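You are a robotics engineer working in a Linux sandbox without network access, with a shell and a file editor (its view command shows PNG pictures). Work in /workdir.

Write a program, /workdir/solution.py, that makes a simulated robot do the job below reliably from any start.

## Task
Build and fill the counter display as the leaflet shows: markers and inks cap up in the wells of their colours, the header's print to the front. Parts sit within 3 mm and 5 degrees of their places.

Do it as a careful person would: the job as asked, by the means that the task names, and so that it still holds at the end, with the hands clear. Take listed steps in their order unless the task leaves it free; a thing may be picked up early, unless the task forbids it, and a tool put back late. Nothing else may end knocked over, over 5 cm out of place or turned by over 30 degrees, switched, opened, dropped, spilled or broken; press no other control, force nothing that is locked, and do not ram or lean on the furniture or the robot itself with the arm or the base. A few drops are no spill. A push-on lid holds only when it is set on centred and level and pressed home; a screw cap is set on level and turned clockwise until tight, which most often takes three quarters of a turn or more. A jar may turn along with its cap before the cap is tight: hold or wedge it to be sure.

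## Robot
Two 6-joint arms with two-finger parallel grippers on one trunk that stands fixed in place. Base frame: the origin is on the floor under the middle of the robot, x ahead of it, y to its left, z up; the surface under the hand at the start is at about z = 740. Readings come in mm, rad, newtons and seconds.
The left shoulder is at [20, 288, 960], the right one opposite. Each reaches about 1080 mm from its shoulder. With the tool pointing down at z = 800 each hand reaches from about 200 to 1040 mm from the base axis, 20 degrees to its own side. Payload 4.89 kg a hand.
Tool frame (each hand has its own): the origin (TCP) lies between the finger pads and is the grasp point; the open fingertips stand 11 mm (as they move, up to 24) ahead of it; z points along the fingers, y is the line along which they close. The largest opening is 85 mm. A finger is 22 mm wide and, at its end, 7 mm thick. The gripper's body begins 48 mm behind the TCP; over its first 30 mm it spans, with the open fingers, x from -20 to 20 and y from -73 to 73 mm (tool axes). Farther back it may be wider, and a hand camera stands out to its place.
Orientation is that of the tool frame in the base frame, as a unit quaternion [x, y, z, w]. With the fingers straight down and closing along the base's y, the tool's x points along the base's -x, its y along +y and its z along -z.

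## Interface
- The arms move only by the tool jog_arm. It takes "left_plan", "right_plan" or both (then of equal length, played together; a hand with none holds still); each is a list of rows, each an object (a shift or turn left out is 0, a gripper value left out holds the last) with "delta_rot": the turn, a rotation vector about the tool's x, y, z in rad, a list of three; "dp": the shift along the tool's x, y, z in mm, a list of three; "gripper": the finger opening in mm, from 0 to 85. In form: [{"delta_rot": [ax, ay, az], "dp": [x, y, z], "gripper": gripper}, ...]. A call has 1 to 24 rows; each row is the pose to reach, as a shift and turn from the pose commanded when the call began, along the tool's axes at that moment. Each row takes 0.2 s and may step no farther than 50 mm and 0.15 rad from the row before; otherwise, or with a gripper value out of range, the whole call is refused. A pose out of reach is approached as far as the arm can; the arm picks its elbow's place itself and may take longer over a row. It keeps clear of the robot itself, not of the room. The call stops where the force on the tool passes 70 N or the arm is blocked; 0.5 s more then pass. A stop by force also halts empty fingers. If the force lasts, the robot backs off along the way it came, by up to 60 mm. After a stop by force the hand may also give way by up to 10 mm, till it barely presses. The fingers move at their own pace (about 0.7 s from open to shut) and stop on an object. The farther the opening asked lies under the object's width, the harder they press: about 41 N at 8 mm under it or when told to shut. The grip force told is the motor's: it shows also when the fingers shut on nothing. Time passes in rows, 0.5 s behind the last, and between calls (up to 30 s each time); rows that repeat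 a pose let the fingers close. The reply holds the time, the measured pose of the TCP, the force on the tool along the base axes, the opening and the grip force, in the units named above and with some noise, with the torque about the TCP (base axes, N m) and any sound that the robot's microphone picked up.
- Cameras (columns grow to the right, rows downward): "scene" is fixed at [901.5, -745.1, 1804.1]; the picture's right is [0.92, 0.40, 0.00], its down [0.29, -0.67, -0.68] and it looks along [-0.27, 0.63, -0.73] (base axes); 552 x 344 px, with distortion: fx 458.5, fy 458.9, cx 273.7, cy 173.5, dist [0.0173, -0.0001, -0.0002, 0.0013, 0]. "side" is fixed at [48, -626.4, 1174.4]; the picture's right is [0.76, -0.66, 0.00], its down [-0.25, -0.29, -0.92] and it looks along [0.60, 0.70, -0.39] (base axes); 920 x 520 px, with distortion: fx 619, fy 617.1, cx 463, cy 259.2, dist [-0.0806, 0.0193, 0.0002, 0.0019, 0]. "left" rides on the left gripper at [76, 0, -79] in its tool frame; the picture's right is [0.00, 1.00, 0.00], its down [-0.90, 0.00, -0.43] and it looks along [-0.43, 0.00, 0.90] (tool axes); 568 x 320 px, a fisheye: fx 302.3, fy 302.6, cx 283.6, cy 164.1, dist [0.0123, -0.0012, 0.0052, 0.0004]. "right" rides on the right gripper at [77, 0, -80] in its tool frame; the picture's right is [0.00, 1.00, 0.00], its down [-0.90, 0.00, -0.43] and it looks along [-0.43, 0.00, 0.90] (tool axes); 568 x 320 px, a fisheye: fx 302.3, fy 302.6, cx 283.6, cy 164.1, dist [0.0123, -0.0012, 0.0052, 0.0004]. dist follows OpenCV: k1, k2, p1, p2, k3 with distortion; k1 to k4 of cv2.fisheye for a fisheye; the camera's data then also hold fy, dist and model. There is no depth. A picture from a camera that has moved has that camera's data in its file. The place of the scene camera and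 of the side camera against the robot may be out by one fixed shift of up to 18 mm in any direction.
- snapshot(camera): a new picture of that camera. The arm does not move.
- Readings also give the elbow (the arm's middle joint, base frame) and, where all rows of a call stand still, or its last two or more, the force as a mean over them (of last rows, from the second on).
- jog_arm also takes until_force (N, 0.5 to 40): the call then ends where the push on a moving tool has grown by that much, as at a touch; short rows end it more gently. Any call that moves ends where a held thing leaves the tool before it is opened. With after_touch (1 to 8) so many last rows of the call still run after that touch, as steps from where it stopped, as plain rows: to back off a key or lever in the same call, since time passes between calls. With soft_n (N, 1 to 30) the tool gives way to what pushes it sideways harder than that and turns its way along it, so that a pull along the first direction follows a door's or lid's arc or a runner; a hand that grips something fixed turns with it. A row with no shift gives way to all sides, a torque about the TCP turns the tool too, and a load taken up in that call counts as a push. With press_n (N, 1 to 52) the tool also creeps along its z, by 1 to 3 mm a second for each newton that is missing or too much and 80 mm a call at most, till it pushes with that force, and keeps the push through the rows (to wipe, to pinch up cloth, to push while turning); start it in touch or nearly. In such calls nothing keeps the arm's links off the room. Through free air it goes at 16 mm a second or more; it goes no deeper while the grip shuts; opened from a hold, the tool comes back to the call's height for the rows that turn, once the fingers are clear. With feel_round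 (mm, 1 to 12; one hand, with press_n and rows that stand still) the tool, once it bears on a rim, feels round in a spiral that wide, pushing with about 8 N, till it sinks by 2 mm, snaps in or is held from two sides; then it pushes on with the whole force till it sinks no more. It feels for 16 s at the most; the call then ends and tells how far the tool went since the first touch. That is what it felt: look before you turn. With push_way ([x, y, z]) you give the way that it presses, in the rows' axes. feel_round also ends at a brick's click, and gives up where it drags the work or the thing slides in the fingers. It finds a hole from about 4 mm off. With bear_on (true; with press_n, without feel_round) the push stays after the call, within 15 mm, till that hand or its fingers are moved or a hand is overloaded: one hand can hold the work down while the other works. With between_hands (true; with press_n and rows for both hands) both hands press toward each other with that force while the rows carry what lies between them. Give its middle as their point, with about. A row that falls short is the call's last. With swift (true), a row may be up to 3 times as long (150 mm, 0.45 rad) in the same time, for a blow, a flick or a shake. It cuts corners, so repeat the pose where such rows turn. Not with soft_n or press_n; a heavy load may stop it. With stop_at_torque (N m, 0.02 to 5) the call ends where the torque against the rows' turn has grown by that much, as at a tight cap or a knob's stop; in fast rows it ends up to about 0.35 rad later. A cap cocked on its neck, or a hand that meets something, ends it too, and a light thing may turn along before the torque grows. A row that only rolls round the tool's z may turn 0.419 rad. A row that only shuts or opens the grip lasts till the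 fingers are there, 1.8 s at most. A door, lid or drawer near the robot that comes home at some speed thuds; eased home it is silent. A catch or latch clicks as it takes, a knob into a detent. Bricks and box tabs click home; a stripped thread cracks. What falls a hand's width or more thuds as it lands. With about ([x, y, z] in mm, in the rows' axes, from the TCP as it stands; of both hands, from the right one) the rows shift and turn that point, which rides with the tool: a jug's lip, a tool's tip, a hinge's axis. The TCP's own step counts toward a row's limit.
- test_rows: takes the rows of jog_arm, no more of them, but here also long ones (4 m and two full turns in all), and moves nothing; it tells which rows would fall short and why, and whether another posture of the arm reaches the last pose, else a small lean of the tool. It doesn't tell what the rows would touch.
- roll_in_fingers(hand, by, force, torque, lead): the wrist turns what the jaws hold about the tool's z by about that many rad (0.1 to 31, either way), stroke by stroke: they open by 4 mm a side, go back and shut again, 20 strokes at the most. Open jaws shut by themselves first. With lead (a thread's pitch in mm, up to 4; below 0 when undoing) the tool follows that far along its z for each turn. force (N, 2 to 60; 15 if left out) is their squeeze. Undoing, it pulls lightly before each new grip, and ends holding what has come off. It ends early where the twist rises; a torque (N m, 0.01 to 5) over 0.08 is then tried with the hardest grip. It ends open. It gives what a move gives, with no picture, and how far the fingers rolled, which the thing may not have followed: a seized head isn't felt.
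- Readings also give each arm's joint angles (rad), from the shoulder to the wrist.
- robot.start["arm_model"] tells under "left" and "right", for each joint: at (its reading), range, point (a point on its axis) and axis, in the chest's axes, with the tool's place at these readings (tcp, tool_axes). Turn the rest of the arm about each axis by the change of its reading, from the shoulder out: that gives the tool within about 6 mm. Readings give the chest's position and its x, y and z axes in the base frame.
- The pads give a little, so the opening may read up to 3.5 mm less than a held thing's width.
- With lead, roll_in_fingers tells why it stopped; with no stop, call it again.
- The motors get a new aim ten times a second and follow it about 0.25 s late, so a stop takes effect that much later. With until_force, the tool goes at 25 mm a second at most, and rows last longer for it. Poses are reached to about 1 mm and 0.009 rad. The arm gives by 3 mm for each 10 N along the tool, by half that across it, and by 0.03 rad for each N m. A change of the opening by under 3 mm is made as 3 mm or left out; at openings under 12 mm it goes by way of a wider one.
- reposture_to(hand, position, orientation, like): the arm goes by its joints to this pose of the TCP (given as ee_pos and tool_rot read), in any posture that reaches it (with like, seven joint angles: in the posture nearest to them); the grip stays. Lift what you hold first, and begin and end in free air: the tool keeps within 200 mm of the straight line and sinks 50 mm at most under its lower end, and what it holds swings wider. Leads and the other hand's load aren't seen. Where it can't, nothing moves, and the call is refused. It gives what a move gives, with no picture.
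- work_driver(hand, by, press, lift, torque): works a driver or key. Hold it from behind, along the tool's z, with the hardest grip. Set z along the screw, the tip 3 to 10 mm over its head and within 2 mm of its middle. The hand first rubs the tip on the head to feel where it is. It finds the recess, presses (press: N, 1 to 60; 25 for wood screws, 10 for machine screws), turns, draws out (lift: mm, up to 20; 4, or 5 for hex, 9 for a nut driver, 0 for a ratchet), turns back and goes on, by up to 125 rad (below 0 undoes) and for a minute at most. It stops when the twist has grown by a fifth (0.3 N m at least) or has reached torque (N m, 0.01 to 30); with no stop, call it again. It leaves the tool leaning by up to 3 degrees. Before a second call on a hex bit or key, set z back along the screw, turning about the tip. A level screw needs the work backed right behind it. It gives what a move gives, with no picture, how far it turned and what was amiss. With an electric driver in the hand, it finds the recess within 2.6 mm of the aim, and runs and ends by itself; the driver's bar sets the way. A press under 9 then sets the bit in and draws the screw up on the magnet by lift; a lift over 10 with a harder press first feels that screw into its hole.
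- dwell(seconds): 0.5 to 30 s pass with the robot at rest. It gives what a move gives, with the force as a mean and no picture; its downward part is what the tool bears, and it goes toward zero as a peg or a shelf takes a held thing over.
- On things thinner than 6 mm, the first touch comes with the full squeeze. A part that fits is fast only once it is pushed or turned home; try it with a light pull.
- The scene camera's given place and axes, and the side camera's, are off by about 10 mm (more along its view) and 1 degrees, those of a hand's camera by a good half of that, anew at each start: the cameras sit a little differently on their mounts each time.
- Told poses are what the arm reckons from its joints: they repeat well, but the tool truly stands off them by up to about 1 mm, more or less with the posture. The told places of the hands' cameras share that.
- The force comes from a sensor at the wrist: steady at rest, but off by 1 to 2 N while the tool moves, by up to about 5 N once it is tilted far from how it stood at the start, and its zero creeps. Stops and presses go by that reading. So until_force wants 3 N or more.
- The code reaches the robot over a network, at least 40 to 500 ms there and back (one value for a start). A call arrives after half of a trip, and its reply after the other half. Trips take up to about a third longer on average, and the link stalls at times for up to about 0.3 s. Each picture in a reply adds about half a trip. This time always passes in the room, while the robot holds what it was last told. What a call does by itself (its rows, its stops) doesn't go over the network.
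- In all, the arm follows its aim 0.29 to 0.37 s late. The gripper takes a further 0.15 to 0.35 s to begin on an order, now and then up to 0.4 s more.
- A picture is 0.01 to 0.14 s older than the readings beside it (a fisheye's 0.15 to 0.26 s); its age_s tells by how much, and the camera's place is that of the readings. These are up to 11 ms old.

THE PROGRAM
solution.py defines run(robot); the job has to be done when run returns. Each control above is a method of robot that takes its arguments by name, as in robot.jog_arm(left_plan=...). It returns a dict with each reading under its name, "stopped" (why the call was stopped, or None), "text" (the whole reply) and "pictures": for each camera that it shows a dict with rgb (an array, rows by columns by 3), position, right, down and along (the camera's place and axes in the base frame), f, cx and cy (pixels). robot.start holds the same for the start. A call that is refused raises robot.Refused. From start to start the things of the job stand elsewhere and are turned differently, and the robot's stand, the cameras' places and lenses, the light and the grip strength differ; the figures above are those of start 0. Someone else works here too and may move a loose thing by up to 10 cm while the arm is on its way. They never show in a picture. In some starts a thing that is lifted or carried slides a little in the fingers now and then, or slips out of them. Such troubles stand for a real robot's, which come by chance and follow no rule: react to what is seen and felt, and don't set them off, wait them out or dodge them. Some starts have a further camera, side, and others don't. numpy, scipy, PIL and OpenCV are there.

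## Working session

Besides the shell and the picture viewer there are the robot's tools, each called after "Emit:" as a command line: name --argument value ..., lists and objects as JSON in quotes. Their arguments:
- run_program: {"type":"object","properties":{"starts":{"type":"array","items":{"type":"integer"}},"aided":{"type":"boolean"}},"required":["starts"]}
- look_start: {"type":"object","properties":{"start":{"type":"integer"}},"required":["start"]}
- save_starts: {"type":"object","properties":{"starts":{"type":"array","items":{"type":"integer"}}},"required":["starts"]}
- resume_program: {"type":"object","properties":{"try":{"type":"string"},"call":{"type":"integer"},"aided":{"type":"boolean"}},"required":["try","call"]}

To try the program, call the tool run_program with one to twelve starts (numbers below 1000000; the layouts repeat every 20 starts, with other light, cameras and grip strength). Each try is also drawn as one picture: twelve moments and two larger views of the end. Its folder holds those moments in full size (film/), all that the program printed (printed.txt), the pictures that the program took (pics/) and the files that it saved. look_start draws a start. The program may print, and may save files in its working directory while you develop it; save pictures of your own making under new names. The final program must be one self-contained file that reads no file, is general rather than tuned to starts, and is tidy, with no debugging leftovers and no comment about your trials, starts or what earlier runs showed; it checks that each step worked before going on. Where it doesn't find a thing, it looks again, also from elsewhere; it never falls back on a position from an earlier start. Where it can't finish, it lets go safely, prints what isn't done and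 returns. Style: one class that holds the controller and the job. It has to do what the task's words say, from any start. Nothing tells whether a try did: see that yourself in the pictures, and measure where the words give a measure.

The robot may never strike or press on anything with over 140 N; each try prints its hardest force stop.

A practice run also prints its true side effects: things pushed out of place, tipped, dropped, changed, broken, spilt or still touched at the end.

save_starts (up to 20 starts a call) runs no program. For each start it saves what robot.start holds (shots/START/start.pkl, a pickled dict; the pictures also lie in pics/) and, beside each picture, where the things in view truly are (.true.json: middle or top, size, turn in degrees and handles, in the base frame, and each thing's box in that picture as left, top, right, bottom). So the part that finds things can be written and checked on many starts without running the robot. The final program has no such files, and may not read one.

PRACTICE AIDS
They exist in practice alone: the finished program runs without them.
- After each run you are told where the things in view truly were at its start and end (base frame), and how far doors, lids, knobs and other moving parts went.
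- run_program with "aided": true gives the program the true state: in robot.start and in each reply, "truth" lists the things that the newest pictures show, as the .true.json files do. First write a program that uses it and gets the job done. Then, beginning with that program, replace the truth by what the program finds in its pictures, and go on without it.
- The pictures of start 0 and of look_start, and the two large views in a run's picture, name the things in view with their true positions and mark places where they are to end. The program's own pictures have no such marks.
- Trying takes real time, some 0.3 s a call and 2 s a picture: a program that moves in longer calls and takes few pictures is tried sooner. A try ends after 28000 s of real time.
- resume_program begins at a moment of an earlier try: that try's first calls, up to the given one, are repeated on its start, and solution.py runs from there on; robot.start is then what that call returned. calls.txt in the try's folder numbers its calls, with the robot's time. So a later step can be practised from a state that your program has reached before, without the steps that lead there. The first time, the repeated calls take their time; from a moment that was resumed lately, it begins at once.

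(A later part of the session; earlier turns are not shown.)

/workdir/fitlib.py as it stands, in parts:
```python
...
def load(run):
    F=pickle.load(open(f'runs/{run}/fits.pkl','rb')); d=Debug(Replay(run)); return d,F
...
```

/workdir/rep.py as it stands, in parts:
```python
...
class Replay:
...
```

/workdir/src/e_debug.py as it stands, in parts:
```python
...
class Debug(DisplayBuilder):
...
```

Emit:
run_program --starts '[1004,1012,1013,1014,1015,1016]' --aided true

```text
start 1004: the program ran to its end; ended at 6627 s after 1781 calls; force stops 0; side effects: none; picture: runs/023_start1004/film.png
truly, at the start (base frame, mm): white display base middle [429.0, -118.0, 752.0], turned 8.0 degrees; teal side cheek middle [470.0, 245.0, 783.0], turned -90.0 degrees; teal side cheek middle [470.0, 155.0, 783.0], turned -90.0 degrees; printed header board middle [518.0, 200.0, 844.0], turned -90.0 degrees; teal marker bridge middle [330.0, 205.0, 759.0], turned -90.0 degrees; black refill marker middle [513.0, -390.0, 811.0], turned -90.0 degrees; blue refill marker middle [458.0, -445.0, 811.0], turned -90.0 degrees; green refill marker middle [458.0, -335.0, 811.0], turned -90.0 degrees; orange refill marker middle [513.0, -445.0, 811.0], turned -90.0 degrees; red refill marker middle [513.0, -335.0, 811.0], turned -90.0 degrees; purple refill marker middle [458.0, -390.0, 811.0], turned -90.0 degrees; black ink refill middle [352.0, -450.0, 777.0], turned -97.0 degrees; blue ink refill middle [367.0, -331.0, 777.0], turned -97.0 degrees; red ink refill middle [359.0, -391.0, 777.0], turned -97.0 degrees; leaflet middle [759.0, -150.0, 873.0], turned -96.0 degrees; ink bottle tray middle [359.0, -391.0, 746.0], turned -97.0 degrees
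truly, at the end (base frame, mm): white display base middle [429.0, -118.0, 752.0], turned 8.0 degrees; teal side cheek middle [444.0, 127.0, 765.0], turned 89.0 degrees; teal side cheek middle [541.0, -93.0, 785.0], turned -83.0 degrees; printed header board middle [422.0, -64.0, 846.0], turned 8.0 degrees; teal marker bridge middle [330.0, 205.0, 759.0], turned -90.0 degrees; black refill marker middle [343.0, -120.0, 813.0], turned -22.0 degrees; blue refill marker middle [377.0, -116.0, 813.0], turned -38.0 degrees; green refill marker middle [412.0, -111.0, 813.0], turned -55.0 degrees; orange refill marker middle [444.0, -106.0, 813.0], turned -52.0 degrees; red refill marker middle [478.0, -102.0, 813.0], turned -67.0 degrees; purple refill marker middle [511.0, -97.0, 813.0], turned -52.0 degrees; black ink refill middle [439.0, -253.0, 755.0], turned -176.0 degrees; blue ink refill middle [435.0, -157.0, 779.0], turned 20.0 degrees; red ink refill middle [494.0, -149.0, 779.0], turned 63.0 degrees; ink bottle tray middle [359.0, -391.0, 746.0], turned -97.0 degrees
DROP first cheek mid ([470.0, 155.0, 783.0], 0)
first cheek: it slipped out of the fingers
first cheek: it is not where it was
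first cheek: the fingers met something
first cheek: the fingers met something
first cheek: it is not where it was
first cheek: the fingers met something
first cheek: the fingers met something
first cheek: the fingers met something
first cheek: the fingers met something
GAVE UP first cheek
second cheek tries 1 slid5
DROP blue marker mid ([298.0, -337.0, 757.0], 97)
blue marker: it slipped out of the fingers
blue marker tries 3 layout standup
DROP green marker mid ([448.0, -288.0, 808.0], 0)
green marker: it slipped out of the fingers
purple marker: it is not where it was
purple marker tries 2
DROP black ink mid ([439.0, -253.0, 755.0], 90)
black ink: it slipped out of the fingers
black ink: the black ink is not to be seen
black ink: the black ink is not to be seen
black ink: the black ink is not to be seen
black ink: the black ink is not to be seen
black ink: it is not where it was
black ink: the black ink is not to be seen
black ink: it is not where it was
black ink: it is not where it was
GAVE UP black ink
header tries 2 lean-2.0/-3.5mm lean1.7/2.5mm lean-0.9/-1.6mm
Not done: first cheek, bridge, black ink

start 1012: the program ran to its end; ended at 6236 s after 2337 calls; force stops 0; side effects: display blue ink on the floor; picture: runs/023_start1012/film.png
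truly, at the start (base frame, mm): white display base middle [483.0, 57.0, 752.0], turned -48.0 degrees; teal side cheek middle [570.0, 395.0, 783.0], turned -90.0 degrees; teal side cheek middle [570.0, 305.0, 783.0], turned -90.0 degrees; printed header board middle [618.0, 350.0, 844.0], turned -90.0 degrees; teal marker bridge middle [430.0, 355.0, 759.0], turned -90.0 degrees; black refill marker middle [612.0, -240.0, 811.0], turned -90.0 degrees; blue refill marker middle [557.0, -295.0, 811.0], turned -90.0 degrees; green refill marker middle [557.0, -185.0, 811.0], turned -90.0 degrees; orange refill marker middle [612.0, -295.0, 811.0], turned -90.0 degrees; red refill marker middle [612.0, -185.0, 811.0], turned -90.0 degrees; purple refill marker middle [557.0, -240.0, 811.0], turned -90.0 degrees; black ink refill middle [445.0, -274.0, 777.0], turned -97.0 degrees; blue ink refill middle [460.0, -155.0, 777.0], turned -97.0 degrees; red ink refill middle [453.0, -214.0, 777.0], turned -97.0 degrees; ink bottle tray middle [453.0, -214.0, 746.0], turned -97.0 degrees; leaflet middle [795.0, 29.0, 873.0], turned -88.0 degrees
truly, at the end (base frame, mm): white display base middle [483.0, 57.0, 752.0], turned -48.0 degrees; teal side cheek middle [567.0, -22.0, 785.0], turned -138.0 degrees; teal side cheek middle [414.0, 148.0, 785.0], turned -138.0 degrees; printed header board middle [524.0, 93.0, 846.0], turned -48.0 degrees; teal marker bridge middle [494.0, 67.0, 821.0], turned 134.0 degrees; black refill marker middle [434.0, 126.0, 814.0], turned -94.0 degrees; blue refill marker middle [457.0, 103.0, 814.0], turned -79.0 degrees; green refill marker middle [482.0, 77.0, 814.0], turned -64.0 degrees; orange refill marker middle [504.0, 54.0,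 814.0], turned -124.0 degrees; red refill marker middle [527.0, 30.0, 814.0], turned -137.0 degrees; purple refill marker middle [468.0, -449.0, 808.0], turned 141.0 degrees; black ink refill middle [414.0, 76.0, 779.0], turned -56.0 degrees; blue ink refill middle [327.0, 0.0, 15.0], turned -125.0 degrees; red ink refill middle [493.0, -14.0, 779.0], turned -65.0 degrees; ink bottle tray middle [453.0, -214.0, 746.0], turned -97.0 degrees
DROP bridge mid ([478.0, 214.0, 745.0], 176)
bridge: it slipped out of the fingers
bridge tries 1 push2
DROP green marker mid ([508.0, -25.0, 832.0], 1)
green marker: it slipped out of the fingers
DROP purple marker mid ([577.0, -103.0, 779.0], 96)
purple marker: it slipped out of the fingers
purple marker: it does not go in
purple marker: it does not go in
purple marker: it does not go in
purple marker: it does not go in
purple marker: it does not go in
purple marker: it does not go in
GAVE UP purple marker
DROP blue ink mid ([327.0, 0.0, 15.0], 90)
blue ink: it slipped out of the fingers
blue ink: the blue ink is not to be seen
blue ink: the blue ink is not to be seen
blue ink: the blue ink is not to be seen
blue ink: the blue ink is not to be seen
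blue ink: the blue ink is not to be seen
blue ink: the blue ink is not to be seen
blue ink: the blue ink is not to be seen
blue ink: the blue ink is not to be seen
GAVE UP blue ink
header tries 1 lean-0.5/-1.4mm
Not done: purple marker, blue ink

start 1013: the program ran to its end; ended at 2872 s after 1114 calls; force stops 0; side effects: none; picture: runs/023_start1013/film.png
truly, at the start (base frame, mm): white display base middle [528.0, -33.0, 752.0], turned -5.0 degrees; teal side cheek middle [620.0, 395.0, 783.0], turned -90.0 degrees; teal side cheek middle [620.0, 305.0, 783.0], turned -90.0 degrees; printed header board middle [668.0, 350.0, 844.0], turned -90.0 degrees; teal marker bridge middle [480.0, 355.0, 759.0], turned -90.0 degrees; black refill marker middle [662.0, -240.0, 811.0], turned -90.0 degrees; blue refill marker middle [607.0, -295.0, 811.0], turned -90.0 degrees; green refill marker middle [607.0, -185.0, 811.0], turned -90.0 degrees; orange refill marker middle [662.0, -295.0, 811.0], turned -90.0 degrees; red refill marker middle [662.0, -185.0, 811.0], turned -90.0 degrees; purple refill marker middle [607.0, -240.0, 811.0], turned -90.0 degrees; black ink refill middle [527.0, -328.0, 777.0], turned -75.0 degrees; blue ink refill middle [495.0, -212.0, 777.0], turned -75.0 degrees; red ink refill middle [511.0, -270.0, 777.0], turned -75.0 degrees; leaflet middle [806.0, 136.0, 873.0], turned -87.0 degrees; ink bottle tray middle [511.0, -270.0, 746.0], turned -75.0 degrees
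truly, at the end (base frame, mm): white display base middle [528.0, -33.0, 752.0], turned -5.0 degrees; teal side cheek middle [690.0, -17.0, 743.0], turned 2.0 degrees; teal side cheek middle [416.0, -12.0, 785.0], turned -95.0 degrees; printed header board middle [533.0, 22.0, 846.0], turned -5.0 degrees; teal marker bridge middle [480.0, 355.0, 759.0], turned -90.0 degrees; black refill marker middle [445.0, -15.0, 813.0], turned -110.0 degrees; blue refill marker middle [478.0, -18.0, 813.0], turned -67.0 degrees; green refill marker middle [512.0, -21.0, 813.0], turned -125.0 degrees; orange refill marker middle [545.0, -24.0, 813.0], turned -80.0 degrees; red refill marker middle [580.0, -28.0, 813.0], turned -95.0 degrees; purple refill marker middle [613.0, -31.0, 813.0], turned -61.0 degrees; black ink refill middle [464.0, -116.0, 755.0], turned -102.0 degrees; blue ink refill middle [525.0, -73.0, 779.0], turned -20.0 degrees; red ink refill middle [584.0, -79.0, 779.0], turned 25.0 degrees; ink bottle tray middle [511.0, -270.0, 746.0], turned -74.0 degrees
DROP second cheek mid ([632.0, -21.0, 789.0], 90)
second cheek: it slipped out of the fingers
second cheek: the fingers met something
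second cheek: the fingers met something
second cheek: the fingers met something
second cheek: the fingers met something
second cheek: the fingers met something
second cheek: the fingers met something
second cheek: the fingers met something
second cheek: the fingers met something
GAVE UP second cheek
DROP blue marker mid ([538.0, -145.0, 808.0], 0)
blue marker: it slipped out of the fingers
DROP purple marker mid ([608.0, -204.0, 844.0], 1)
purple marker: it slipped out of the fingers
DROP black ink mid ([464.0, -116.0, 755.0], 90)
black ink: it slipped out of the fingers
black ink: there is no room to take hold of it
black ink: there is no room to take hold of it
black ink: there is no room to take hold of it
black ink: there is no room to take hold of it
black ink: there is no room to take hold of it
black ink: there is no room to take hold of it
black ink: there is no room to take hold of it
black ink: there is no room to take hold of it
GAVE UP black ink
header tries 2 lean-0.7/-0.8mm
Not done: second cheek, bridge, black ink

start 1014: the program ran to its end; ended at 3199 s after 1757 calls; force stops 0; side effects: display purple marker on the floor; picture: runs/023_start1014/film.png
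truly, at the start (base frame, mm): white display base middle [555.0, -39.0, 752.0], turned 126.0 degrees; teal side cheek middle [570.0, 295.0, 783.0], turned -90.0 degrees; teal side cheek middle [570.0, 205.0, 783.0], turned -90.0 degrees; printed header board middle [618.0, 250.0, 844.0], turned -90.0 degrees; teal marker bridge middle [430.0, 255.0, 759.0], turned -90.0 degrees; black refill marker middle [613.0, -340.0, 811.0], turned -90.0 degrees; blue refill marker middle [558.0, -395.0, 811.0], turned -90.0 degrees; green refill marker middle [558.0, -285.0, 811.0], turned -90.0 degrees; orange refill marker middle [613.0, -395.0, 811.0], turned -90.0 degrees; red refill marker middle [613.0, -285.0, 811.0], turned -90.0 degrees; purple refill marker middle [558.0, -340.0, 811.0], turned -90.0 degrees; black ink refill middle [364.0, -384.0, 777.0], turned -91.0 degrees; blue ink refill middle [366.0, -264.0, 777.0], turned -91.0 degrees; red ink refill middle [365.0, -324.0, 777.0], turned -91.0 degrees; ink bottle tray middle [365.0, -324.0, 746.0], turned -91.0 degrees; leaflet middle [855.0, -60.0, 873.0], turned -94.0 degrees
truly, at the end (base frame, mm): white display base middle [555.0, -39.0, 752.0], turned 126.0 degrees; teal side cheek middle [614.0, -138.0, 785.0], turned -144.0 degrees; teal side cheek middle [602.0, 282.0, 787.0], turned 84.0 degrees; printed header board middle [509.0, -73.0, 846.0], turned 126.0 degrees; teal marker bridge middle [430.0, 255.0, 759.0], turned -90.0 degrees; black refill marker middle [597.0, -114.0, 813.0], turned -24.0 degrees; blue refill marker middle [577.0, -86.0, 813.0], turned -70.0 degrees; green refill marker middle [557.0, -59.0, 813.0], turned -84.0 degrees; orange refill marker middle [537.0,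 -31.0, 813.0], turned -114.0 degrees; red refill marker middle [517.0, -4.0, 813.0], turned -129.0 degrees; purple refill marker middle [861.0, -810.0, 9.0], turned -43.0 degrees; black ink refill middle [623.0, -64.0, 779.0], turned -165.0 degrees; blue ink refill middle [588.0, -16.0, 779.0], turned -38.0 degrees; red ink refill middle [552.0, 33.0, 779.0], turned -148.0 degrees; ink bottle tray middle [365.0, -324.0, 746.0], turned -91.0 degrees
DROP second cheek mid ([602.0, 282.0, 787.0], 90)
second cheek: it slipped out of the fingers
second cheek: there is no room to take hold of it
second cheek: there is no room to take hold of it
second cheek: there is no room to take hold of it
second cheek: there is no room to take hold of it
second cheek: there is no room to take hold of it
second cheek: there is no room to take hold of it
second cheek: there is no room to take hold of it
second cheek: there is no room to take hold of it
GAVE UP second cheek
DROP blue marker mid ([424.0, -346.0, 749.0], 90)
blue marker: it slipped out of the fingers
blue marker: the fingers met something
blue marker tries 4 layout standup layout standup
purple marker: it is not where it was
DROP purple marker mid ([860.0, -808.0, 10.0], 90)
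purple marker: it slipped out of the fingers
purple marker: the purple marker is not to be seen
purple marker: the purple marker is not to be seen
purple marker: the purple marker is not to be seen
purple marker: the purple marker is not to be seen
purple marker: the purple marker is not to be seen
purple marker: the purple marker is not to be seen
purple marker: the purple marker is not to be seen
GAVE UP purple marker
DROP blue ink mid ([357.0, -298.0, 761.0], 100)
blue ink: it slipped out of the fingers
blue ink tries 3 layout standup
header tries 1 lean0.6/1.2mm
Not done: second cheek, bridge, purple marker

start 1015: the program ran to its end; ended at 8782 s after 1908 calls; force stops 0; side effects: display black ink on the floor; picture: runs/023_start1015/film.png
truly, at the start (base frame, mm): white display base middle [500.0, 47.0, 752.0], turned 45.0 degrees; teal side cheek middle [570.0, 395.0, 783.0], turned -90.0 degrees; teal side cheek middle [570.0, 305.0, 783.0], turned -90.0 degrees; printed header board middle [618.0, 350.0, 844.0], turned -90.0 degrees; teal marker bridge middle [430.0, 355.0, 759.0], turned -90.0 degrees; black refill marker middle [612.0, -240.0, 811.0], turned -90.0 degrees; blue refill marker middle [557.0, -295.0, 811.0], turned -90.0 degrees; green refill marker middle [557.0, -185.0, 811.0], turned -90.0 degrees; orange refill marker middle [612.0, -295.0, 811.0], turned -90.0 degrees; red refill marker middle [612.0, -185.0, 811.0], turned -90.0 degrees; purple refill marker middle [557.0, -240.0, 811.0], turned -90.0 degrees; black ink refill middle [386.0, -315.0, 777.0], turned -112.0 degrees; blue ink refill middle [431.0, -204.0, 777.0], turned -112.0 degrees; red ink refill middle [408.0, -260.0, 777.0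], turned -112.0 degrees; leaflet middle [804.0, 68.0, 873.0], turned -102.0 degrees; ink bottle tray middle [408.0, -260.0, 746.0], turned -112.0 degrees
truly, at the end (base frame, mm): white display base middle [500.0, 47.0, 752.0], turned 45.0 degrees; teal side cheek middle [413.0, -27.0, 785.0], turned -45.0 degrees; teal side cheek middle [572.0, 135.0, 785.0], turned -44.0 degrees; printed header board middle [461.0, 85.0, 846.0], turned 45.0 degrees; teal marker bridge middle [493.0, 54.0, 815.0], turned 45.0 degrees; black refill marker middle [432.0, -7.0, 813.0], turned -104.0 degrees; blue refill marker middle [457.0, 16.0, 813.0], turned -23.0 degrees; green refill marker middle [481.0, 41.0, 813.0], turned -95.0 degrees; orange refill marker middle [505.0, 66.0, 813.0], turned -59.0 degrees; red refill marker middle [527.0, 90.0, 813.0], turned -74.0 degrees; purple refill marker middle [552.0, 114.0, 813.0], turned -74.0 degrees; black ink refill middle [-241.0, -784.0, 15.0], turned -120.0 degrees; blue ink refill middle [529.0, 19.0, 779.0], turned -2.0 degrees; red ink refill middle [571.0, 61.0, 779.0], turned 18.0 degrees; ink bottle tray middle [408.0, -260.0, 746.0], turned -112.0 degrees
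second cheek tries 1 slid5
DROP bridge mid ([466.0, 259.0, 754.0], 28)
bridge: it slipped out of the fingers
bridge: it is not where it was
bridge: it is not where it was
bridge: it slipped out of the fingers
bridge: it slipped out of the fingers
bridge tries 1 layout push4 layout push5
DROP green marker mid ([522.0, -82.0, 808.0], 0)
green marker: it slipped out of the fingers
DROP purple marker mid ([555.0, -69.0, 808.0], 0)
purple marker: it slipped out of the fingers
DROP black ink mid ([-124.0, -582.0, 15.0], 90)
black ink: it slipped out of the fingers
black ink: the black ink is not to be seen
black ink: the black ink is not to be seen
black ink: the black ink is not to be seen
black ink: the black ink is not to be seen
black ink: the black ink is not to be seen
black ink: the black ink is not to be seen
black ink: the black ink is not to be seen
black ink: the black ink is not to be seen
GAVE UP black ink
header tries 1 lean-2.2/-3.0mm lean-0.7/-1.5mm
Not done: black ink

start 1016: the program ran to its end; ended at 2106 s after 1091 calls; force stops 0; side effects: none; picture: runs/023_start1016/film.png
truly, at the start (base frame, mm): white display base middle [544.0, 8.0, 752.0], turned 75.0 degrees; teal side cheek middle [520.0, 345.0, 783.0], turned -90.0 degrees; teal side cheek middle [520.0, 255.0, 783.0], turned -90.0 degrees; printed header board middle [568.0, 300.0, 844.0], turned -90.0 degrees; teal marker bridge middle [380.0, 305.0, 759.0], turned -90.0 degrees; black refill marker middle [562.0, -290.0, 811.0], turned -90.0 degrees; blue refill marker middle [507.0, -345.0, 811.0], turned -90.0 degrees; green refill marker middle [507.0, -235.0, 811.0], turned -90.0 degrees; orange refill marker middle [562.0, -345.0, 811.0], turned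 -90.0 degrees; red refill marker middle [562.0, -235.0, 811.0], turned -90.0 degrees; purple refill marker middle [507.0, -290.0, 811.0], turned -90.0 degrees; black ink refill middle [356.0, -344.0, 777.0], turned -120.0 degrees; blue ink refill middle [416.0, -240.0, 777.0], turned -120.0 degrees; red ink refill middle [386.0, -292.0, 777.0], turned -120.0 degrees; leaflet middle [779.0, -42.0, 873.0], turned -94.0 degrees; ink bottle tray middle [386.0, -292.0, 746.0], turned -120.0 degrees
truly, at the end (base frame, mm): white display base middle [543.0, 7.0, 752.0], turned 75.0 degrees; teal side cheek middle [562.0, 120.0, 785.0], turned -15.0 degrees; teal side cheek middle [505.0, -101.0, 785.0], turned 165.0 degrees; printed header board middle [490.0, 21.0, 846.0], turned 75.0 degrees; teal marker bridge middle [533.0, 9.0, 815.0], turned -105.0 degrees; black refill marker middle [511.0, -73.0, 813.0], turned -108.0 degrees; blue refill marker middle [520.0, -39.0, 813.0], turned 16.0 degrees; green refill marker middle [528.0, -8.0, 813.0], turned -75.0 degrees; orange refill marker middle [538.0, 26.0, 813.0], turned 8.0 degrees; red refill marker middle [546.0, 59.0, 813.0], turned -30.0 degrees; purple refill marker middle [554.0, 91.0, 813.0], turned -30.0 degrees; black ink refill middle [566.0, -61.0, 779.0], turned 125.0 degrees; blue ink refill middle [581.0, -3.0, 779.0], turned 30.0 degrees; red ink refill middle [596.0, 55.0, 779.0], turned 107.0 degrees; ink bottle tray middle [386.0, -292.0, 746.0], turned -120.0 degrees
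DROP bridge mid ([426.0, 244.0, 761.0], 172)
bridge: it slipped out of the fingers
bridge: the fingers did not close on it
bridge: the fingers did not close on it
bridge: the fingers did not close on it
bridge: the fingers did not close on it
bridge tries 2 layout
DROP black marker mid ([554.0, -254.0, 844.0], 1)
black marker: it slipped out of the fingers
DROP orange marker mid ([537.0, -163.0, 779.0], 96)
orange marker: it slipped out of the fingers
orange marker tries 3 layout standup
DROP red ink mid ([332.0, -401.0, 758.0], 83)
red ink: it slipped out of the fingers
red ink tries 3 layout standup
header tries 1 slid14 lean1.7/2.9mm lean-2.4/-3.1mm lean1.5/2.9mm lean-2.3/-3.1mm lean1.4/3.0mm lean-1.7/-2.1mm lean-2.3/-3.1mm lean1.3/2.9mm lean-1.1/-1.2mm
The display is built and filled.
```

```bash
cd /workdir && t(){ awk "/INSTALL $2/{f=1} f{print; n++} n>$3{exit}" runs/023_start$1/trace.txt | grep -v "  base " | cut -c1-150; }; t 1004 "first cheek" 60 | sed -n '8,42p'; echo; t 1013 "second cheek" 50 | sed -n '9,36p'
```

```text
[115 214s]    measure_grip first cheek 11 1.0 117 err [-0.9 -0.6  0.3] tilt 0.2/0
[115 214s]    slide -0.1 [ 9.3 -0.7 55.6] y -0.69
[118 218s] DROP mid [444. 188. 916.]
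[121 224s] CLEAR
[132 236s]    search first cheek 20 0.45 21 err [-4.6 10.2 18. ] tilt 0.0/90
[132 236s]    search_loose first cheek 20 0.59 47 err [-2.5 10.  12.3] tilt 1.2/90
[132 236s]    search_loose first cheek 1 0.56 45 err [-2.3 10.  11.8] tilt 1.3/90
[132 236s]    search_loose first cheek 1 0.56 45 err [-2.2 10.  11.4] tilt 1.4/90
[132 236s]    search_loose first cheek 20 0.58 49 err [-2.9  9.5 14. ] tilt 0.1/90
[132 236s]    search_loose first cheek 1 0.52 43 err [-2.8  9.9 14. ] tilt 0.1/90
[132 236s]    search_loose first cheek 1 0.52 43 err [-2.8  9.9 14. ] tilt 0.2/90
[132 236s]    search_loose first cheek 20 0.46 40 err [-6.7  9.7 24.4] tilt 1.9/90
[132 236s]    search_loose first cheek 1 0.49 42 err [-6.4  9.9 23.8] tilt 1.7/90
[132 236s]    search_loose first cheek 1 0.47 40 err [-6.1  9.8 22.7] tilt 1.4/90
[132 236s]    search_loose first cheek 20 0.44 37 err [-7.3 10.9 38.4] tilt 2.4/90
[132 236s]    search_loose first cheek 1 0.45 38 err [-7.4 10.8 38.9] tilt 2.5/90
[132 236s]    search_loose first cheek 1 0.48 41 err [-7.6 10.9 39.7] tilt 2.5/90
[132 236s]    search_loose first cheek 20 0.44 37 err [-35.2 -13.1  30.2] tilt 2.5/0
[132 236s]    search_loose first cheek 16 0.5 56 err [-42.4   0.   71.2] tilt 4.3/0
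[132 236s]    search_loose first cheek 1 0.58 66 err [-42.3   0.1  65.9] tilt 5.9/0
[132 236s]    search_loose first cheek 1 0.62 71 err [-42.1   0.   64.9] tilt 5.7/0
[132 236s]    search_loose first cheek 25 0.48 41 err [ 20.5   9.9 -21.7] tilt 90.1/90
[132 236s]    search_loose first cheek 1 0.46 40 err [ 20.6   9.7 -21.9] tilt 90.8/90
[132 236s]    search_loose first cheek 1 0.47 41 err [ 20.6   9.6 -21.9] tilt 91.3/90
[132 236s]    search_loose first cheek 25 0.48 41 err [ 20.6   9.9 -22. ] tilt 90.0/90
[132 236s]    search_loose first cheek 1 0.47 40 err [ 20.6   9.8 -21.9] tilt 90.0/90
[132 236s]    search_loose first cheek 1 0.48 41 err [ 20.6   9.8 -21.9] tilt 90.0/90
[134 236s]   grasp left [426. 155. 865.  -3. -16.   0.] part [432. 155. 809.] [-0.1   0.    0.99] flat False
[138 253s]    follow first cheek 1 0.46 70 err [-42.1   0.   64.9] tilt 5.7/0
[141 262s]    follow first cheek NONE 0.32 77 True err [-42.1   0.   64.9] tilt 5.7/0
[141 262s] CLEAR
[152 274s]    search_loose first cheek 20 0.62 49 err [-3.9  9.8 12.9] tilt 3.3/90
[152 274s]    search_loose first cheek 1 0.59 47 err [-3.7  9.9 12.2] tilt 3.7/90
[152 274s]    search_loose first cheek 1 0.61 48 err [-3.6  9.8 12. ] tilt 3.9/90
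[152 274s]    search_loose first cheek 20 0.45 37 err [-3.1 10.  14. ] tilt 0.0/90

[114 169s]    slide -0.2 [ 9.3  0.4 54.6] y 0.29
[117 174s] DROP mid [ 631.  181. 1004.]
[120 181s] CLEAR
[131 192s]    search_loose second cheek 20 0.59 52 err [-1.7 16.  13. ] tilt 3.9/90
[131 192s]    search_loose second cheek 1 0.59 51 err [-1.6 15.7 11.9] tilt 4.7/90
[131 192s]    search_loose second cheek 1 0.57 48 err [-1.4 15.6 11.5] tilt 5.1/90
[131 192s]    search_loose second cheek 20 0.45 43 err [ 0.5 14.9 13.9] tilt 0.0/90
[131 192s]    search_loose second cheek 1 0.44 42 err [ 0.4 14.8 13.8] tilt 0.0/90
[131 192s]    search_loose second cheek 1 0.45 43 err [ 0.4 14.8 13.7] tilt 0.0/90
[131 192s]    search_loose second cheek 20 0.44 38 err [-3.8 16.  22.1] tilt 5.1/90
[131 192s]    search_loose second cheek 1 0.51 44 err [-2.8 16.4 16.7] tilt 4.3/90
[131 192s]    search_loose second cheek 1 0.58 50 err [-2.  15.8 13. ] tilt 4.6/90
[134 204s]    search_loose second cheek 20 0.67 89 err [-2.1 16.1 12.7] tilt 4.7/90
[134 204s]    search_loose second cheek 1 0.66 88 err [-2.  16.  12.4] tilt 4.9/90
[134 204s]    search_loose second cheek 1 0.65 87 err [-1.9 15.9 12.1] tilt 5.0/90
[134 204s]    search_loose second cheek 20 0.45 62 err [-0.1 14.8 13.9] tilt 0.0/90
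[134 204s]    search_loose second cheek 1 0.46 63 err [-0.  14.9 13.9] tilt 0.0/90
[134 204s]    search_loose second cheek 1 0.45 63 err [-0.  14.9 13.8] tilt 0.0/90
[134 204s]    search_loose second cheek 20 0.51 69 err [-4.  17.7 21.1] tilt 4.2/90
[134 204s]    search_loose second cheek 1 0.61 82 err [-3.1 17.2 16.9] tilt 4.6/90
[134 204s]    search_loose second cheek 1 0.66 88 err [-2.4 16.6 14. ] tilt 4.8/90
[136 204s]   grasp left [628.  -4. 820.  -5. -14.  -3.] part [632.  -6. 764.] [-0.07  0.05  1.  ] flat False
[140 225s]    follow second cheek 1 0.57 105 err [-2.6 16.7 13.6] tilt 5.0/90
[148 242s]    follow second cheek 1 0.43 123 err [-2.1 15.5 12. ] tilt 5.0/90
[150 246s]   touch [ 0.7 -0.5 11.9] [-0.2, 0.6, 3.4] 
[150 246s] CLEAR
[163 269s]    confirm second cheek NONE 0.0 0 True err [ 12.  -12.4  -4.2] tilt 0.0/90
[175 286s]    search_loose second cheek 20 0.61 60 err [-0.8 14.  11.8] tilt 2.6/90
```

```bash
cd /workdir && cat pmm.py | head -20; ls runs/023_start1004/film | head -20; python - <<'EOF'
import pickle
for s,name in ((1012,'bridge'),):
    L=pickle.load(open(f'/workdir/runs/023_start{s}/log.pkl','rb')); last=None
    for i,(n,kw,r) in enumerate(L):
        for t in r.get('truth',[]):
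            if name in t['name'] and n=='snapshot' and t['centre'][2]<830:
                k=(round(t['centre'][2]),t['tilt'])
                if k!=last: print(i,t['centre'],t['tilt'],t['yaw'])
                last=k
EOF
grep -n "INSTALL\|DROP\|DONE bridge" runs/023_start1012/trace.txt | head -24 | tr '\n' ';'
```

```text
"""pmm.py cols scale run:idx ...: snapshots from several runs; with +: base contour overlay omitted."""
import sys,pickle,cv2,numpy as np
cols=int(sys.argv[1]); sc=float(sys.argv[2]); ims=[]; C={}
for a in sys.argv[3:]:
    r,n=a.split(':')
    L=C.setdefault(r,None) or pickle.load(open(f'runs/{r}/log.pkl','rb')); C[r]=L
    for n in n.split(','):
        i=max(i for i,e in enumerate(L) if e[0]=='snapshot' and i<int(n))
        (h,p),=L[i][2]['pictures'].items(); im=cv2.imdecode(p['rgb'],1)[::-1,::-1,::-1]
        im=cv2.resize(im,(int(568*sc),int(320*sc)),interpolation=cv2.INTER_CUBIC if sc>1 else cv2.INTER_AREA)
        cv2.putText(im,f"{r[4:]} {i+1} {h}",(5,im.shape[0]-8),0,0.5,(0,255,255),1); ims.append(im)
while len(ims)%cols: ims.append(ims[0]*0)
cv2.imwrite('m.png',np.vstack([np.hstack(ims[i:i+cols]) for i in range(0,len(ims),cols)]))
00_0s.png
01_109s.png
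02_248s.png
03_637s.png
04_1076s.png
05_1481s.png
06_2122s.png
07_2991s.png
08_3912s.png
09_4837s.png
10_5697s.png
11_6627s.png
6 [430.0, 355.0, 759.0] 0 -90.0
155 [431.0, 355.0, 799.0] 0 -90.0
168 [478.0, 214.0, 745.0] 176 156.0
191 [477.0, 214.0, 784.0] 177 155.0
206 [490.0, 63.0, 815.0] 180 132.0
490 [493.0, 66.0, 821.0] 177 134.0
32:[67 105s] INSTALL first cheek;55:[103 179s] INSTALL second cheek;78:[141 245s] INSTALL bridge;87:[159 279s] DROP mid [472. 152. 976.];122:[209 378s] DONE bridge 1 [-0.3 -0.3 -0.3] [-0.057  0.   ];123:[209 378s] INSTALL black marker;146:[248 459s] INSTALL blue marker;169:[285 531s] INSTALL green marker;178:[303 562s] DROP mid [ 510.  -26. 1032.];211:[349 661s] INSTALL orange marker;234:[382 728s] INSTALL red marker;257:[415 794s] INSTALL purple marker;266:[437 830s] DROP mid [ 555. -200. 1032.];786:[1150 2276s] INSTALL black ink;809:[1187 2347s] INSTALL blue ink;818:[1203 2378s] DROP mid [456. -55. 968.];976:[2252 6056s] INSTALL red ink;999:[2288 6145s] INSTALL header;
```

```bash
cd /workdir && python pmm.py 3 0.8 023_start1004:132,138 023_start1013:134,140 023_start1014:140 023_start1012:492; awk '/INSTALL purple/{f=1} f{print; n++} n>150{exit}' runs/023_start1012/trace.txt | grep -v "  base \|search" | sed -n '14,60p' | cut -c1-140
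```

```text
[452 869s]   plan_stand_up left None
[456 869s]   plan_lay_out right [ 467. -462.  771. -114.    0.    0.] 5
[456 869s]   grasp right [ 577. -102.  794.  -65.    0.    0.] part [ 605. -163.  784.] [-0.41  0.91 -0.1 ] flat False
[460 882s]    follow purple marker 1 0.89 263 err [-0.2  0.5 -1. ] tilt 95.6/96
[468 902s]    follow purple marker 1 0.86 351 err [-0.6  0.3 -0.7] tilt 95.5/96
[472 908s]    follow purple marker 1 0.86 370 err [-0.7 -0.  -0.7] tilt 96.0/96
[474 912s]   push [-0.1 -0.1  0.7]
[482 937s]   notouch [0.4 0.4 1.8] [-0.1, -0.6, 3.9] 
[484 940s] CLEAR
[495 960s] REARRANGE purple marker err [-1.   0.7 -0.3] tilt 90.1/90
[497 960s]   plan_stand_up right [ 463. -468.  818.   66.  -45.   -0.]
[497 960s]   grasp right [ 470. -452.  766.   66.   45.    0.] part [ 438. -523.  749.] [ 0.41  0.91 -0.  ] flat True
[501 980s]    follow purple marker 1 0.68 69 err [-0.5  0.3 -0.3] tilt 90.1/90
[506 996s]    follow purple marker 1 0.9 169 err [-0.2  0.8 -0.3] tilt 90.1/90
[510 1003s]    follow purple marker 1 0.88 206 err [-0.3  0.9 -0.4] tilt 90.0/90
[512 1007s]   push [0.2 0.  0.1]
[519 1029s]   touch [-0.2  0.   5.2] [0.1, -1.2, 2.4] 
[521 1032s] CLEAR
[534 1051s]   grasp right [ 470. -451.  856.  -26.    0.    1.] part [ 471. -450.  740.] [-0.   -0.01  1.  ] flat False
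[538 1069s]    follow purple marker 1 0.87 141 err [-1.  -0.1 -0.4] tilt 0.6/1
[541 1080s]    follow purple marker 1 0.86 219 err [-0.8 -0.2 -0.6] tilt 0.6/1
[543 1084s]    follow purple marker 1 0.8 271 err [-0.6 -0.3 -0.6] tilt 0.7/1
[545 1088s]   push [-0.3 -0.1 -0.2]
[547 1091s]    measure_grip purple marker 1 0.93 115 err [-0.4 -0.3 -0.5] tilt 0.8/1
[547 1091s]    measure_grip purple marker 11 0.93 115 err [-0.4 -0.3 -0.5] tilt 0.8/1
[547 1091s]    slide 0.1 [ -0.2  -0.  115.7] y -0.12
[551 1098s]    measure_grip purple marker 1 0.92 114 err [ 0.  -0.6 -0.4] tilt 0.4/0
[551 1098s]    measure_grip purple marker 11 0.92 114 err [ 0.1 -0.6 -0.5] tilt 0.4/0
[551 1098s]    slide 0.1 [ -0.2  -0.1 115.7] y -0.16
[555 1109s]   touch [ 0.5 -0.2  5.4] [-0.1, -0.2, 1.2] 
[556 1109s]    measure_grip purple marker 1 0.85 105 err [ 0.6 -0.5  0.5] tilt 0.4/0
[556 1109s]    measure_grip purple marker 11 0.85 106 err [ 0.7 -0.6  0.3] tilt 0.4/0
[556 1109s]    slide -0.7 [ -0.2  -0.2 114.9] y -0.24
[558 1113s]   touch [ 0.2  0.  88.9] [-0.6, -0.1, 1.3] 
[567 1126s]    measure_grip purple marker 3 0.73 128 err [-0.5 -0.7 -0.5] tilt 0.3/0
[567 1126s]    measure_grip purple marker 11 0.73 129 err [-0.2 -0.8 -1.2] tilt 0.6/0
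[567 1126s]    slide -0.1 [  0.2  -0.5 115.5] y -0.52
[568 1131s]   touch [ 0.4 -0.3 88.4] [-0.1, -0.2, 0.8] 
[571 1133s]    measure_grip purple marker 3 0.76 132 err [-0.4 -0.7 -0.4] tilt 0.4/0
[571 1133s]    measure_grip purple marker 11 0.76 132 err [-0.4 -0.7 -0.5] tilt 0.4/0
[571 1133s]    slide 0.1 [  0.1  -0.4 115.7] y -0.43
[576 1143s]   touch [ 0.9 -0.7 88.2] [-0.7, 0.1, 0.7] 
[579 1145s]    measure_grip purple marker 3 0.78 135 err [-0.2 -0.5 -0.6] tilt 0.4/0
[579 1145s]    measure_grip purple marker 11 0.77 134 err [-0.2 -0.6 -0.7] tilt 0.4/0
[579 1145s]    slide 0.0 [  0.1  -0.2 115.6] y -0.23
[583 1154s]   touch [ 0.2 -0.5 88.5] [-0.2, 0.1, 1.2] 
[586 1156s]    measure_grip purple marker 3 0.71 124 err [-0.4 -0.1 -0.2] tilt 0.3/0
```

View /workdir/m.png

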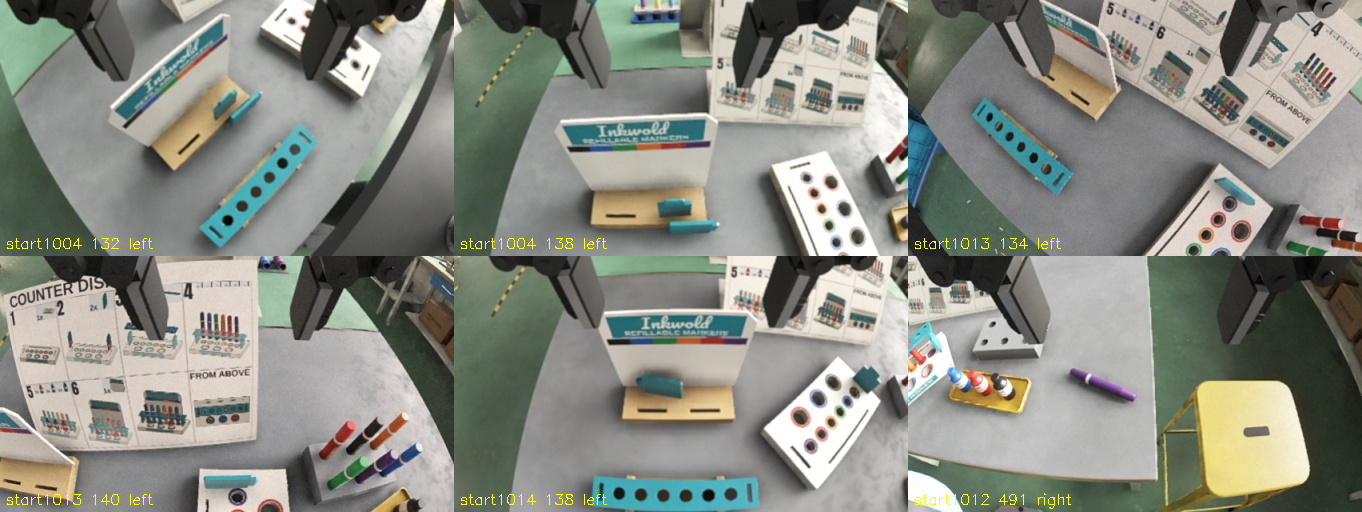

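```bash
cd /workdir && awk '/INSTALL black ink/{f=1} f{print; n++} n>400{exit}' runs/023_start1004/trace.txt | grep -v "  base " | sed -n '9,400p' | awk '{k=$1} k!=p{print} {p=k}' | cut -c1-130 | head -24; python - <<'EOF'
import pickle
L=pickle.load(open('/workdir/runs/023_start1004/log.pkl','rb'))
i0=[i for i,(n,kw,r) in enumerate(L) if any(t['name']=='black ink refill' and t['tilt']>80 for t in r.get('truth',[]))][0]
print(i0,[i+1 for i,(n,kw,r) in enumerate(L) if n=='snapshot' and i>i0][:12])
EOF
```

```text
[814 1397s]    slide -0.0 [12.8 -1.1 50.4] y -1.14
[817 1403s] DROP mid [ 365. -281.  966.]
[820 1410s] CLEAR
[863 1664s]    search_loose black ink 20 0.44 55 err [-13.7  92.7  40.6] tilt 5.5/90
[886 1811s]    search_loose black ink 20 0.44 37 err [-5.  96.1 41.1] tilt 2.7/90
[948 2260s] CLEAR
[989 2541s]    search_loose black ink 20 0.46 58 err [-68.5  84.9  40.8] tilt 3.4/90
[1012 2684s]    search_loose black ink 20 0.45 37 err [ 49.1 104.7  40. ] tilt 7.9/90
[1074 3124s] CLEAR
[1108 3335s]    search_loose black ink 20 0.44 45 err [-69.9  85.3  41.6] tilt 2.8/90
[1115 3402s]    search_loose black ink 20 0.45 57 err [-13.8  92.3  40. ] tilt 5.7/90
[1138 3547s]    search_loose black ink 20 0.43 36 err [ 50.  104.7  39.1] tilt 7.6/90
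[1201 3987s] CLEAR
[1242 4257s]    search_loose black ink 20 0.44 58 err [-68.1  84.3  40.3] tilt 3.0/90
[1265 4404s]    search_loose black ink 20 0.45 38 err [-5.3 96.3 40.7] tilt 2.2/90
[1327 4785s] CLEAR
[1368 5027s]    search_loose black ink 20 0.43 54 err [-68.2  84.7  39.8] tilt 3.5/90
[1369 5057s]   plan_stand_up left None
[1373 5057s]   plan_lay_out right [ 427. -612.  769. -136.    0.    0.] 3
[1377 5066s]    follow black ink 1 0.5 134 err [-0.8 -0.4  2.7] tilt 96.1/90
[1382 5081s]    follow black ink NONE 0.34 131 True err [-0.8 -0.4  2.7] tilt 96.1/90
[1415 5230s]    search_loose black ink 20 0.48 61 err [-68.5  84.3  40.9] tilt 3.2/90
[1433 5334s]    search_loose black ink 20 0.43 36 err [ 49.8 105.   40. ] tilt 7.5/90
[1436 5357s]    search_loose black ink 20 0.42 56 err [ 50.7 105.   39.5] tilt 7.5/90
817 [827, 831, 834, 838, 842, 845, 848, 852, 856, 859, 863, 867]
```

```bash
cd /workdir && cat > blk.py <<'EOF'
from rep import *
import time
def state_at(run,i):
    """builder with true poses of the other things; no calibration but a rough mount from base views"""
    d=Debug(Replay(run)); return d
if __name__=='__main__':
    pass
EOF
cat snapfit.py; python pmm.py 3 0.8 023_start1004:827,831,834,838,1377,1382
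```

```text
"""Replays a try with the code it ran and stores every near fit (view, scene, start) for offline tuning."""
import sys,pickle,copy,importlib.util,cv2,numpy as np
run=sys.argv[1]
spec=importlib.util.spec_from_file_location('dev',f'runs/{run}/solution.py'); m=importlib.util.module_from_spec(spec); sys.modules['dev']=m; spec.loader.exec_module(m)
import rep
out=[]
def common(s,views):
    return dict(n=len(s.robot.log),base=s.base.pose,poses=[p.pose for p in s.parts],placed=[p.placed for p in s.parts],homes=[getattr(p,'home',None) if hasattr(p,'home') else (p.block and p.block[1]) for p in s.parts],leaflet=s.leaflet and (s.leaflet[0].corners,s.leaflet[1]),hiddens=[p.hidden for p in s.parts],tint=dict(s.tint),mount=dict(s.mount),truth=s.robot.truth,poses_v=[v.pose for v in views],hands=[v.hand for v in views],idx=[v.idx for v in views],
       load=s.load and dict(vars(s.load),part=s.load.part.name))
def snapshot(s,hand):
    i=len(s.robot.log); v=m.DisplayBuilder.snapshot(s,hand); v.idx=i; return v
def best_fit(s,body,views,starts,sigma,axes=None):
    who=sys._getframe(1).f_code.co_name; c=common(s,views)
    r=m.DisplayBuilder.best_fit(s,body,views,starts,sigma,axes)
    if not who.startswith('search') and len(starts)<8:
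        out.append(dict(c,who=who,name=body.name,hidden=body.hidden,start=starts[0],result=r and r.pose,axes=axes,sigma=sigma))
    return r
def fit_base(s,view,start,sigma):
    who=sys._getframe(1).f_code.co_name; c=common(s,[view])
    r=m.DisplayBuilder.fit_base(s,view,start,sigma)
    out.append(dict(c,who=who,name='base',start=start,result=r.pose,share=r.share,sigma=sigma)); return r
m.Debug.best_fit=best_fit; m.Debug.fit_base=fit_base; m.Debug.snapshot=snapshot
if run.startswith('015'):
    def init(s,robot):
        m.DisplayBuilder.__init__(s,robot); g=np.random.default_rng(int(robot.start['pictures']['left']['rgb'].sum()))
        s.drops={s.parts[i].name:(g.choice(['lift','lift','mid']),g.uniform()) for i in g.choice(12,4,replace=False)}
    m.Debug.__init__=init
d=rep.replay(run); pickle.dump(out,open(f'runs/{run}/fits.pkl','wb')); print(run,len(out))
```

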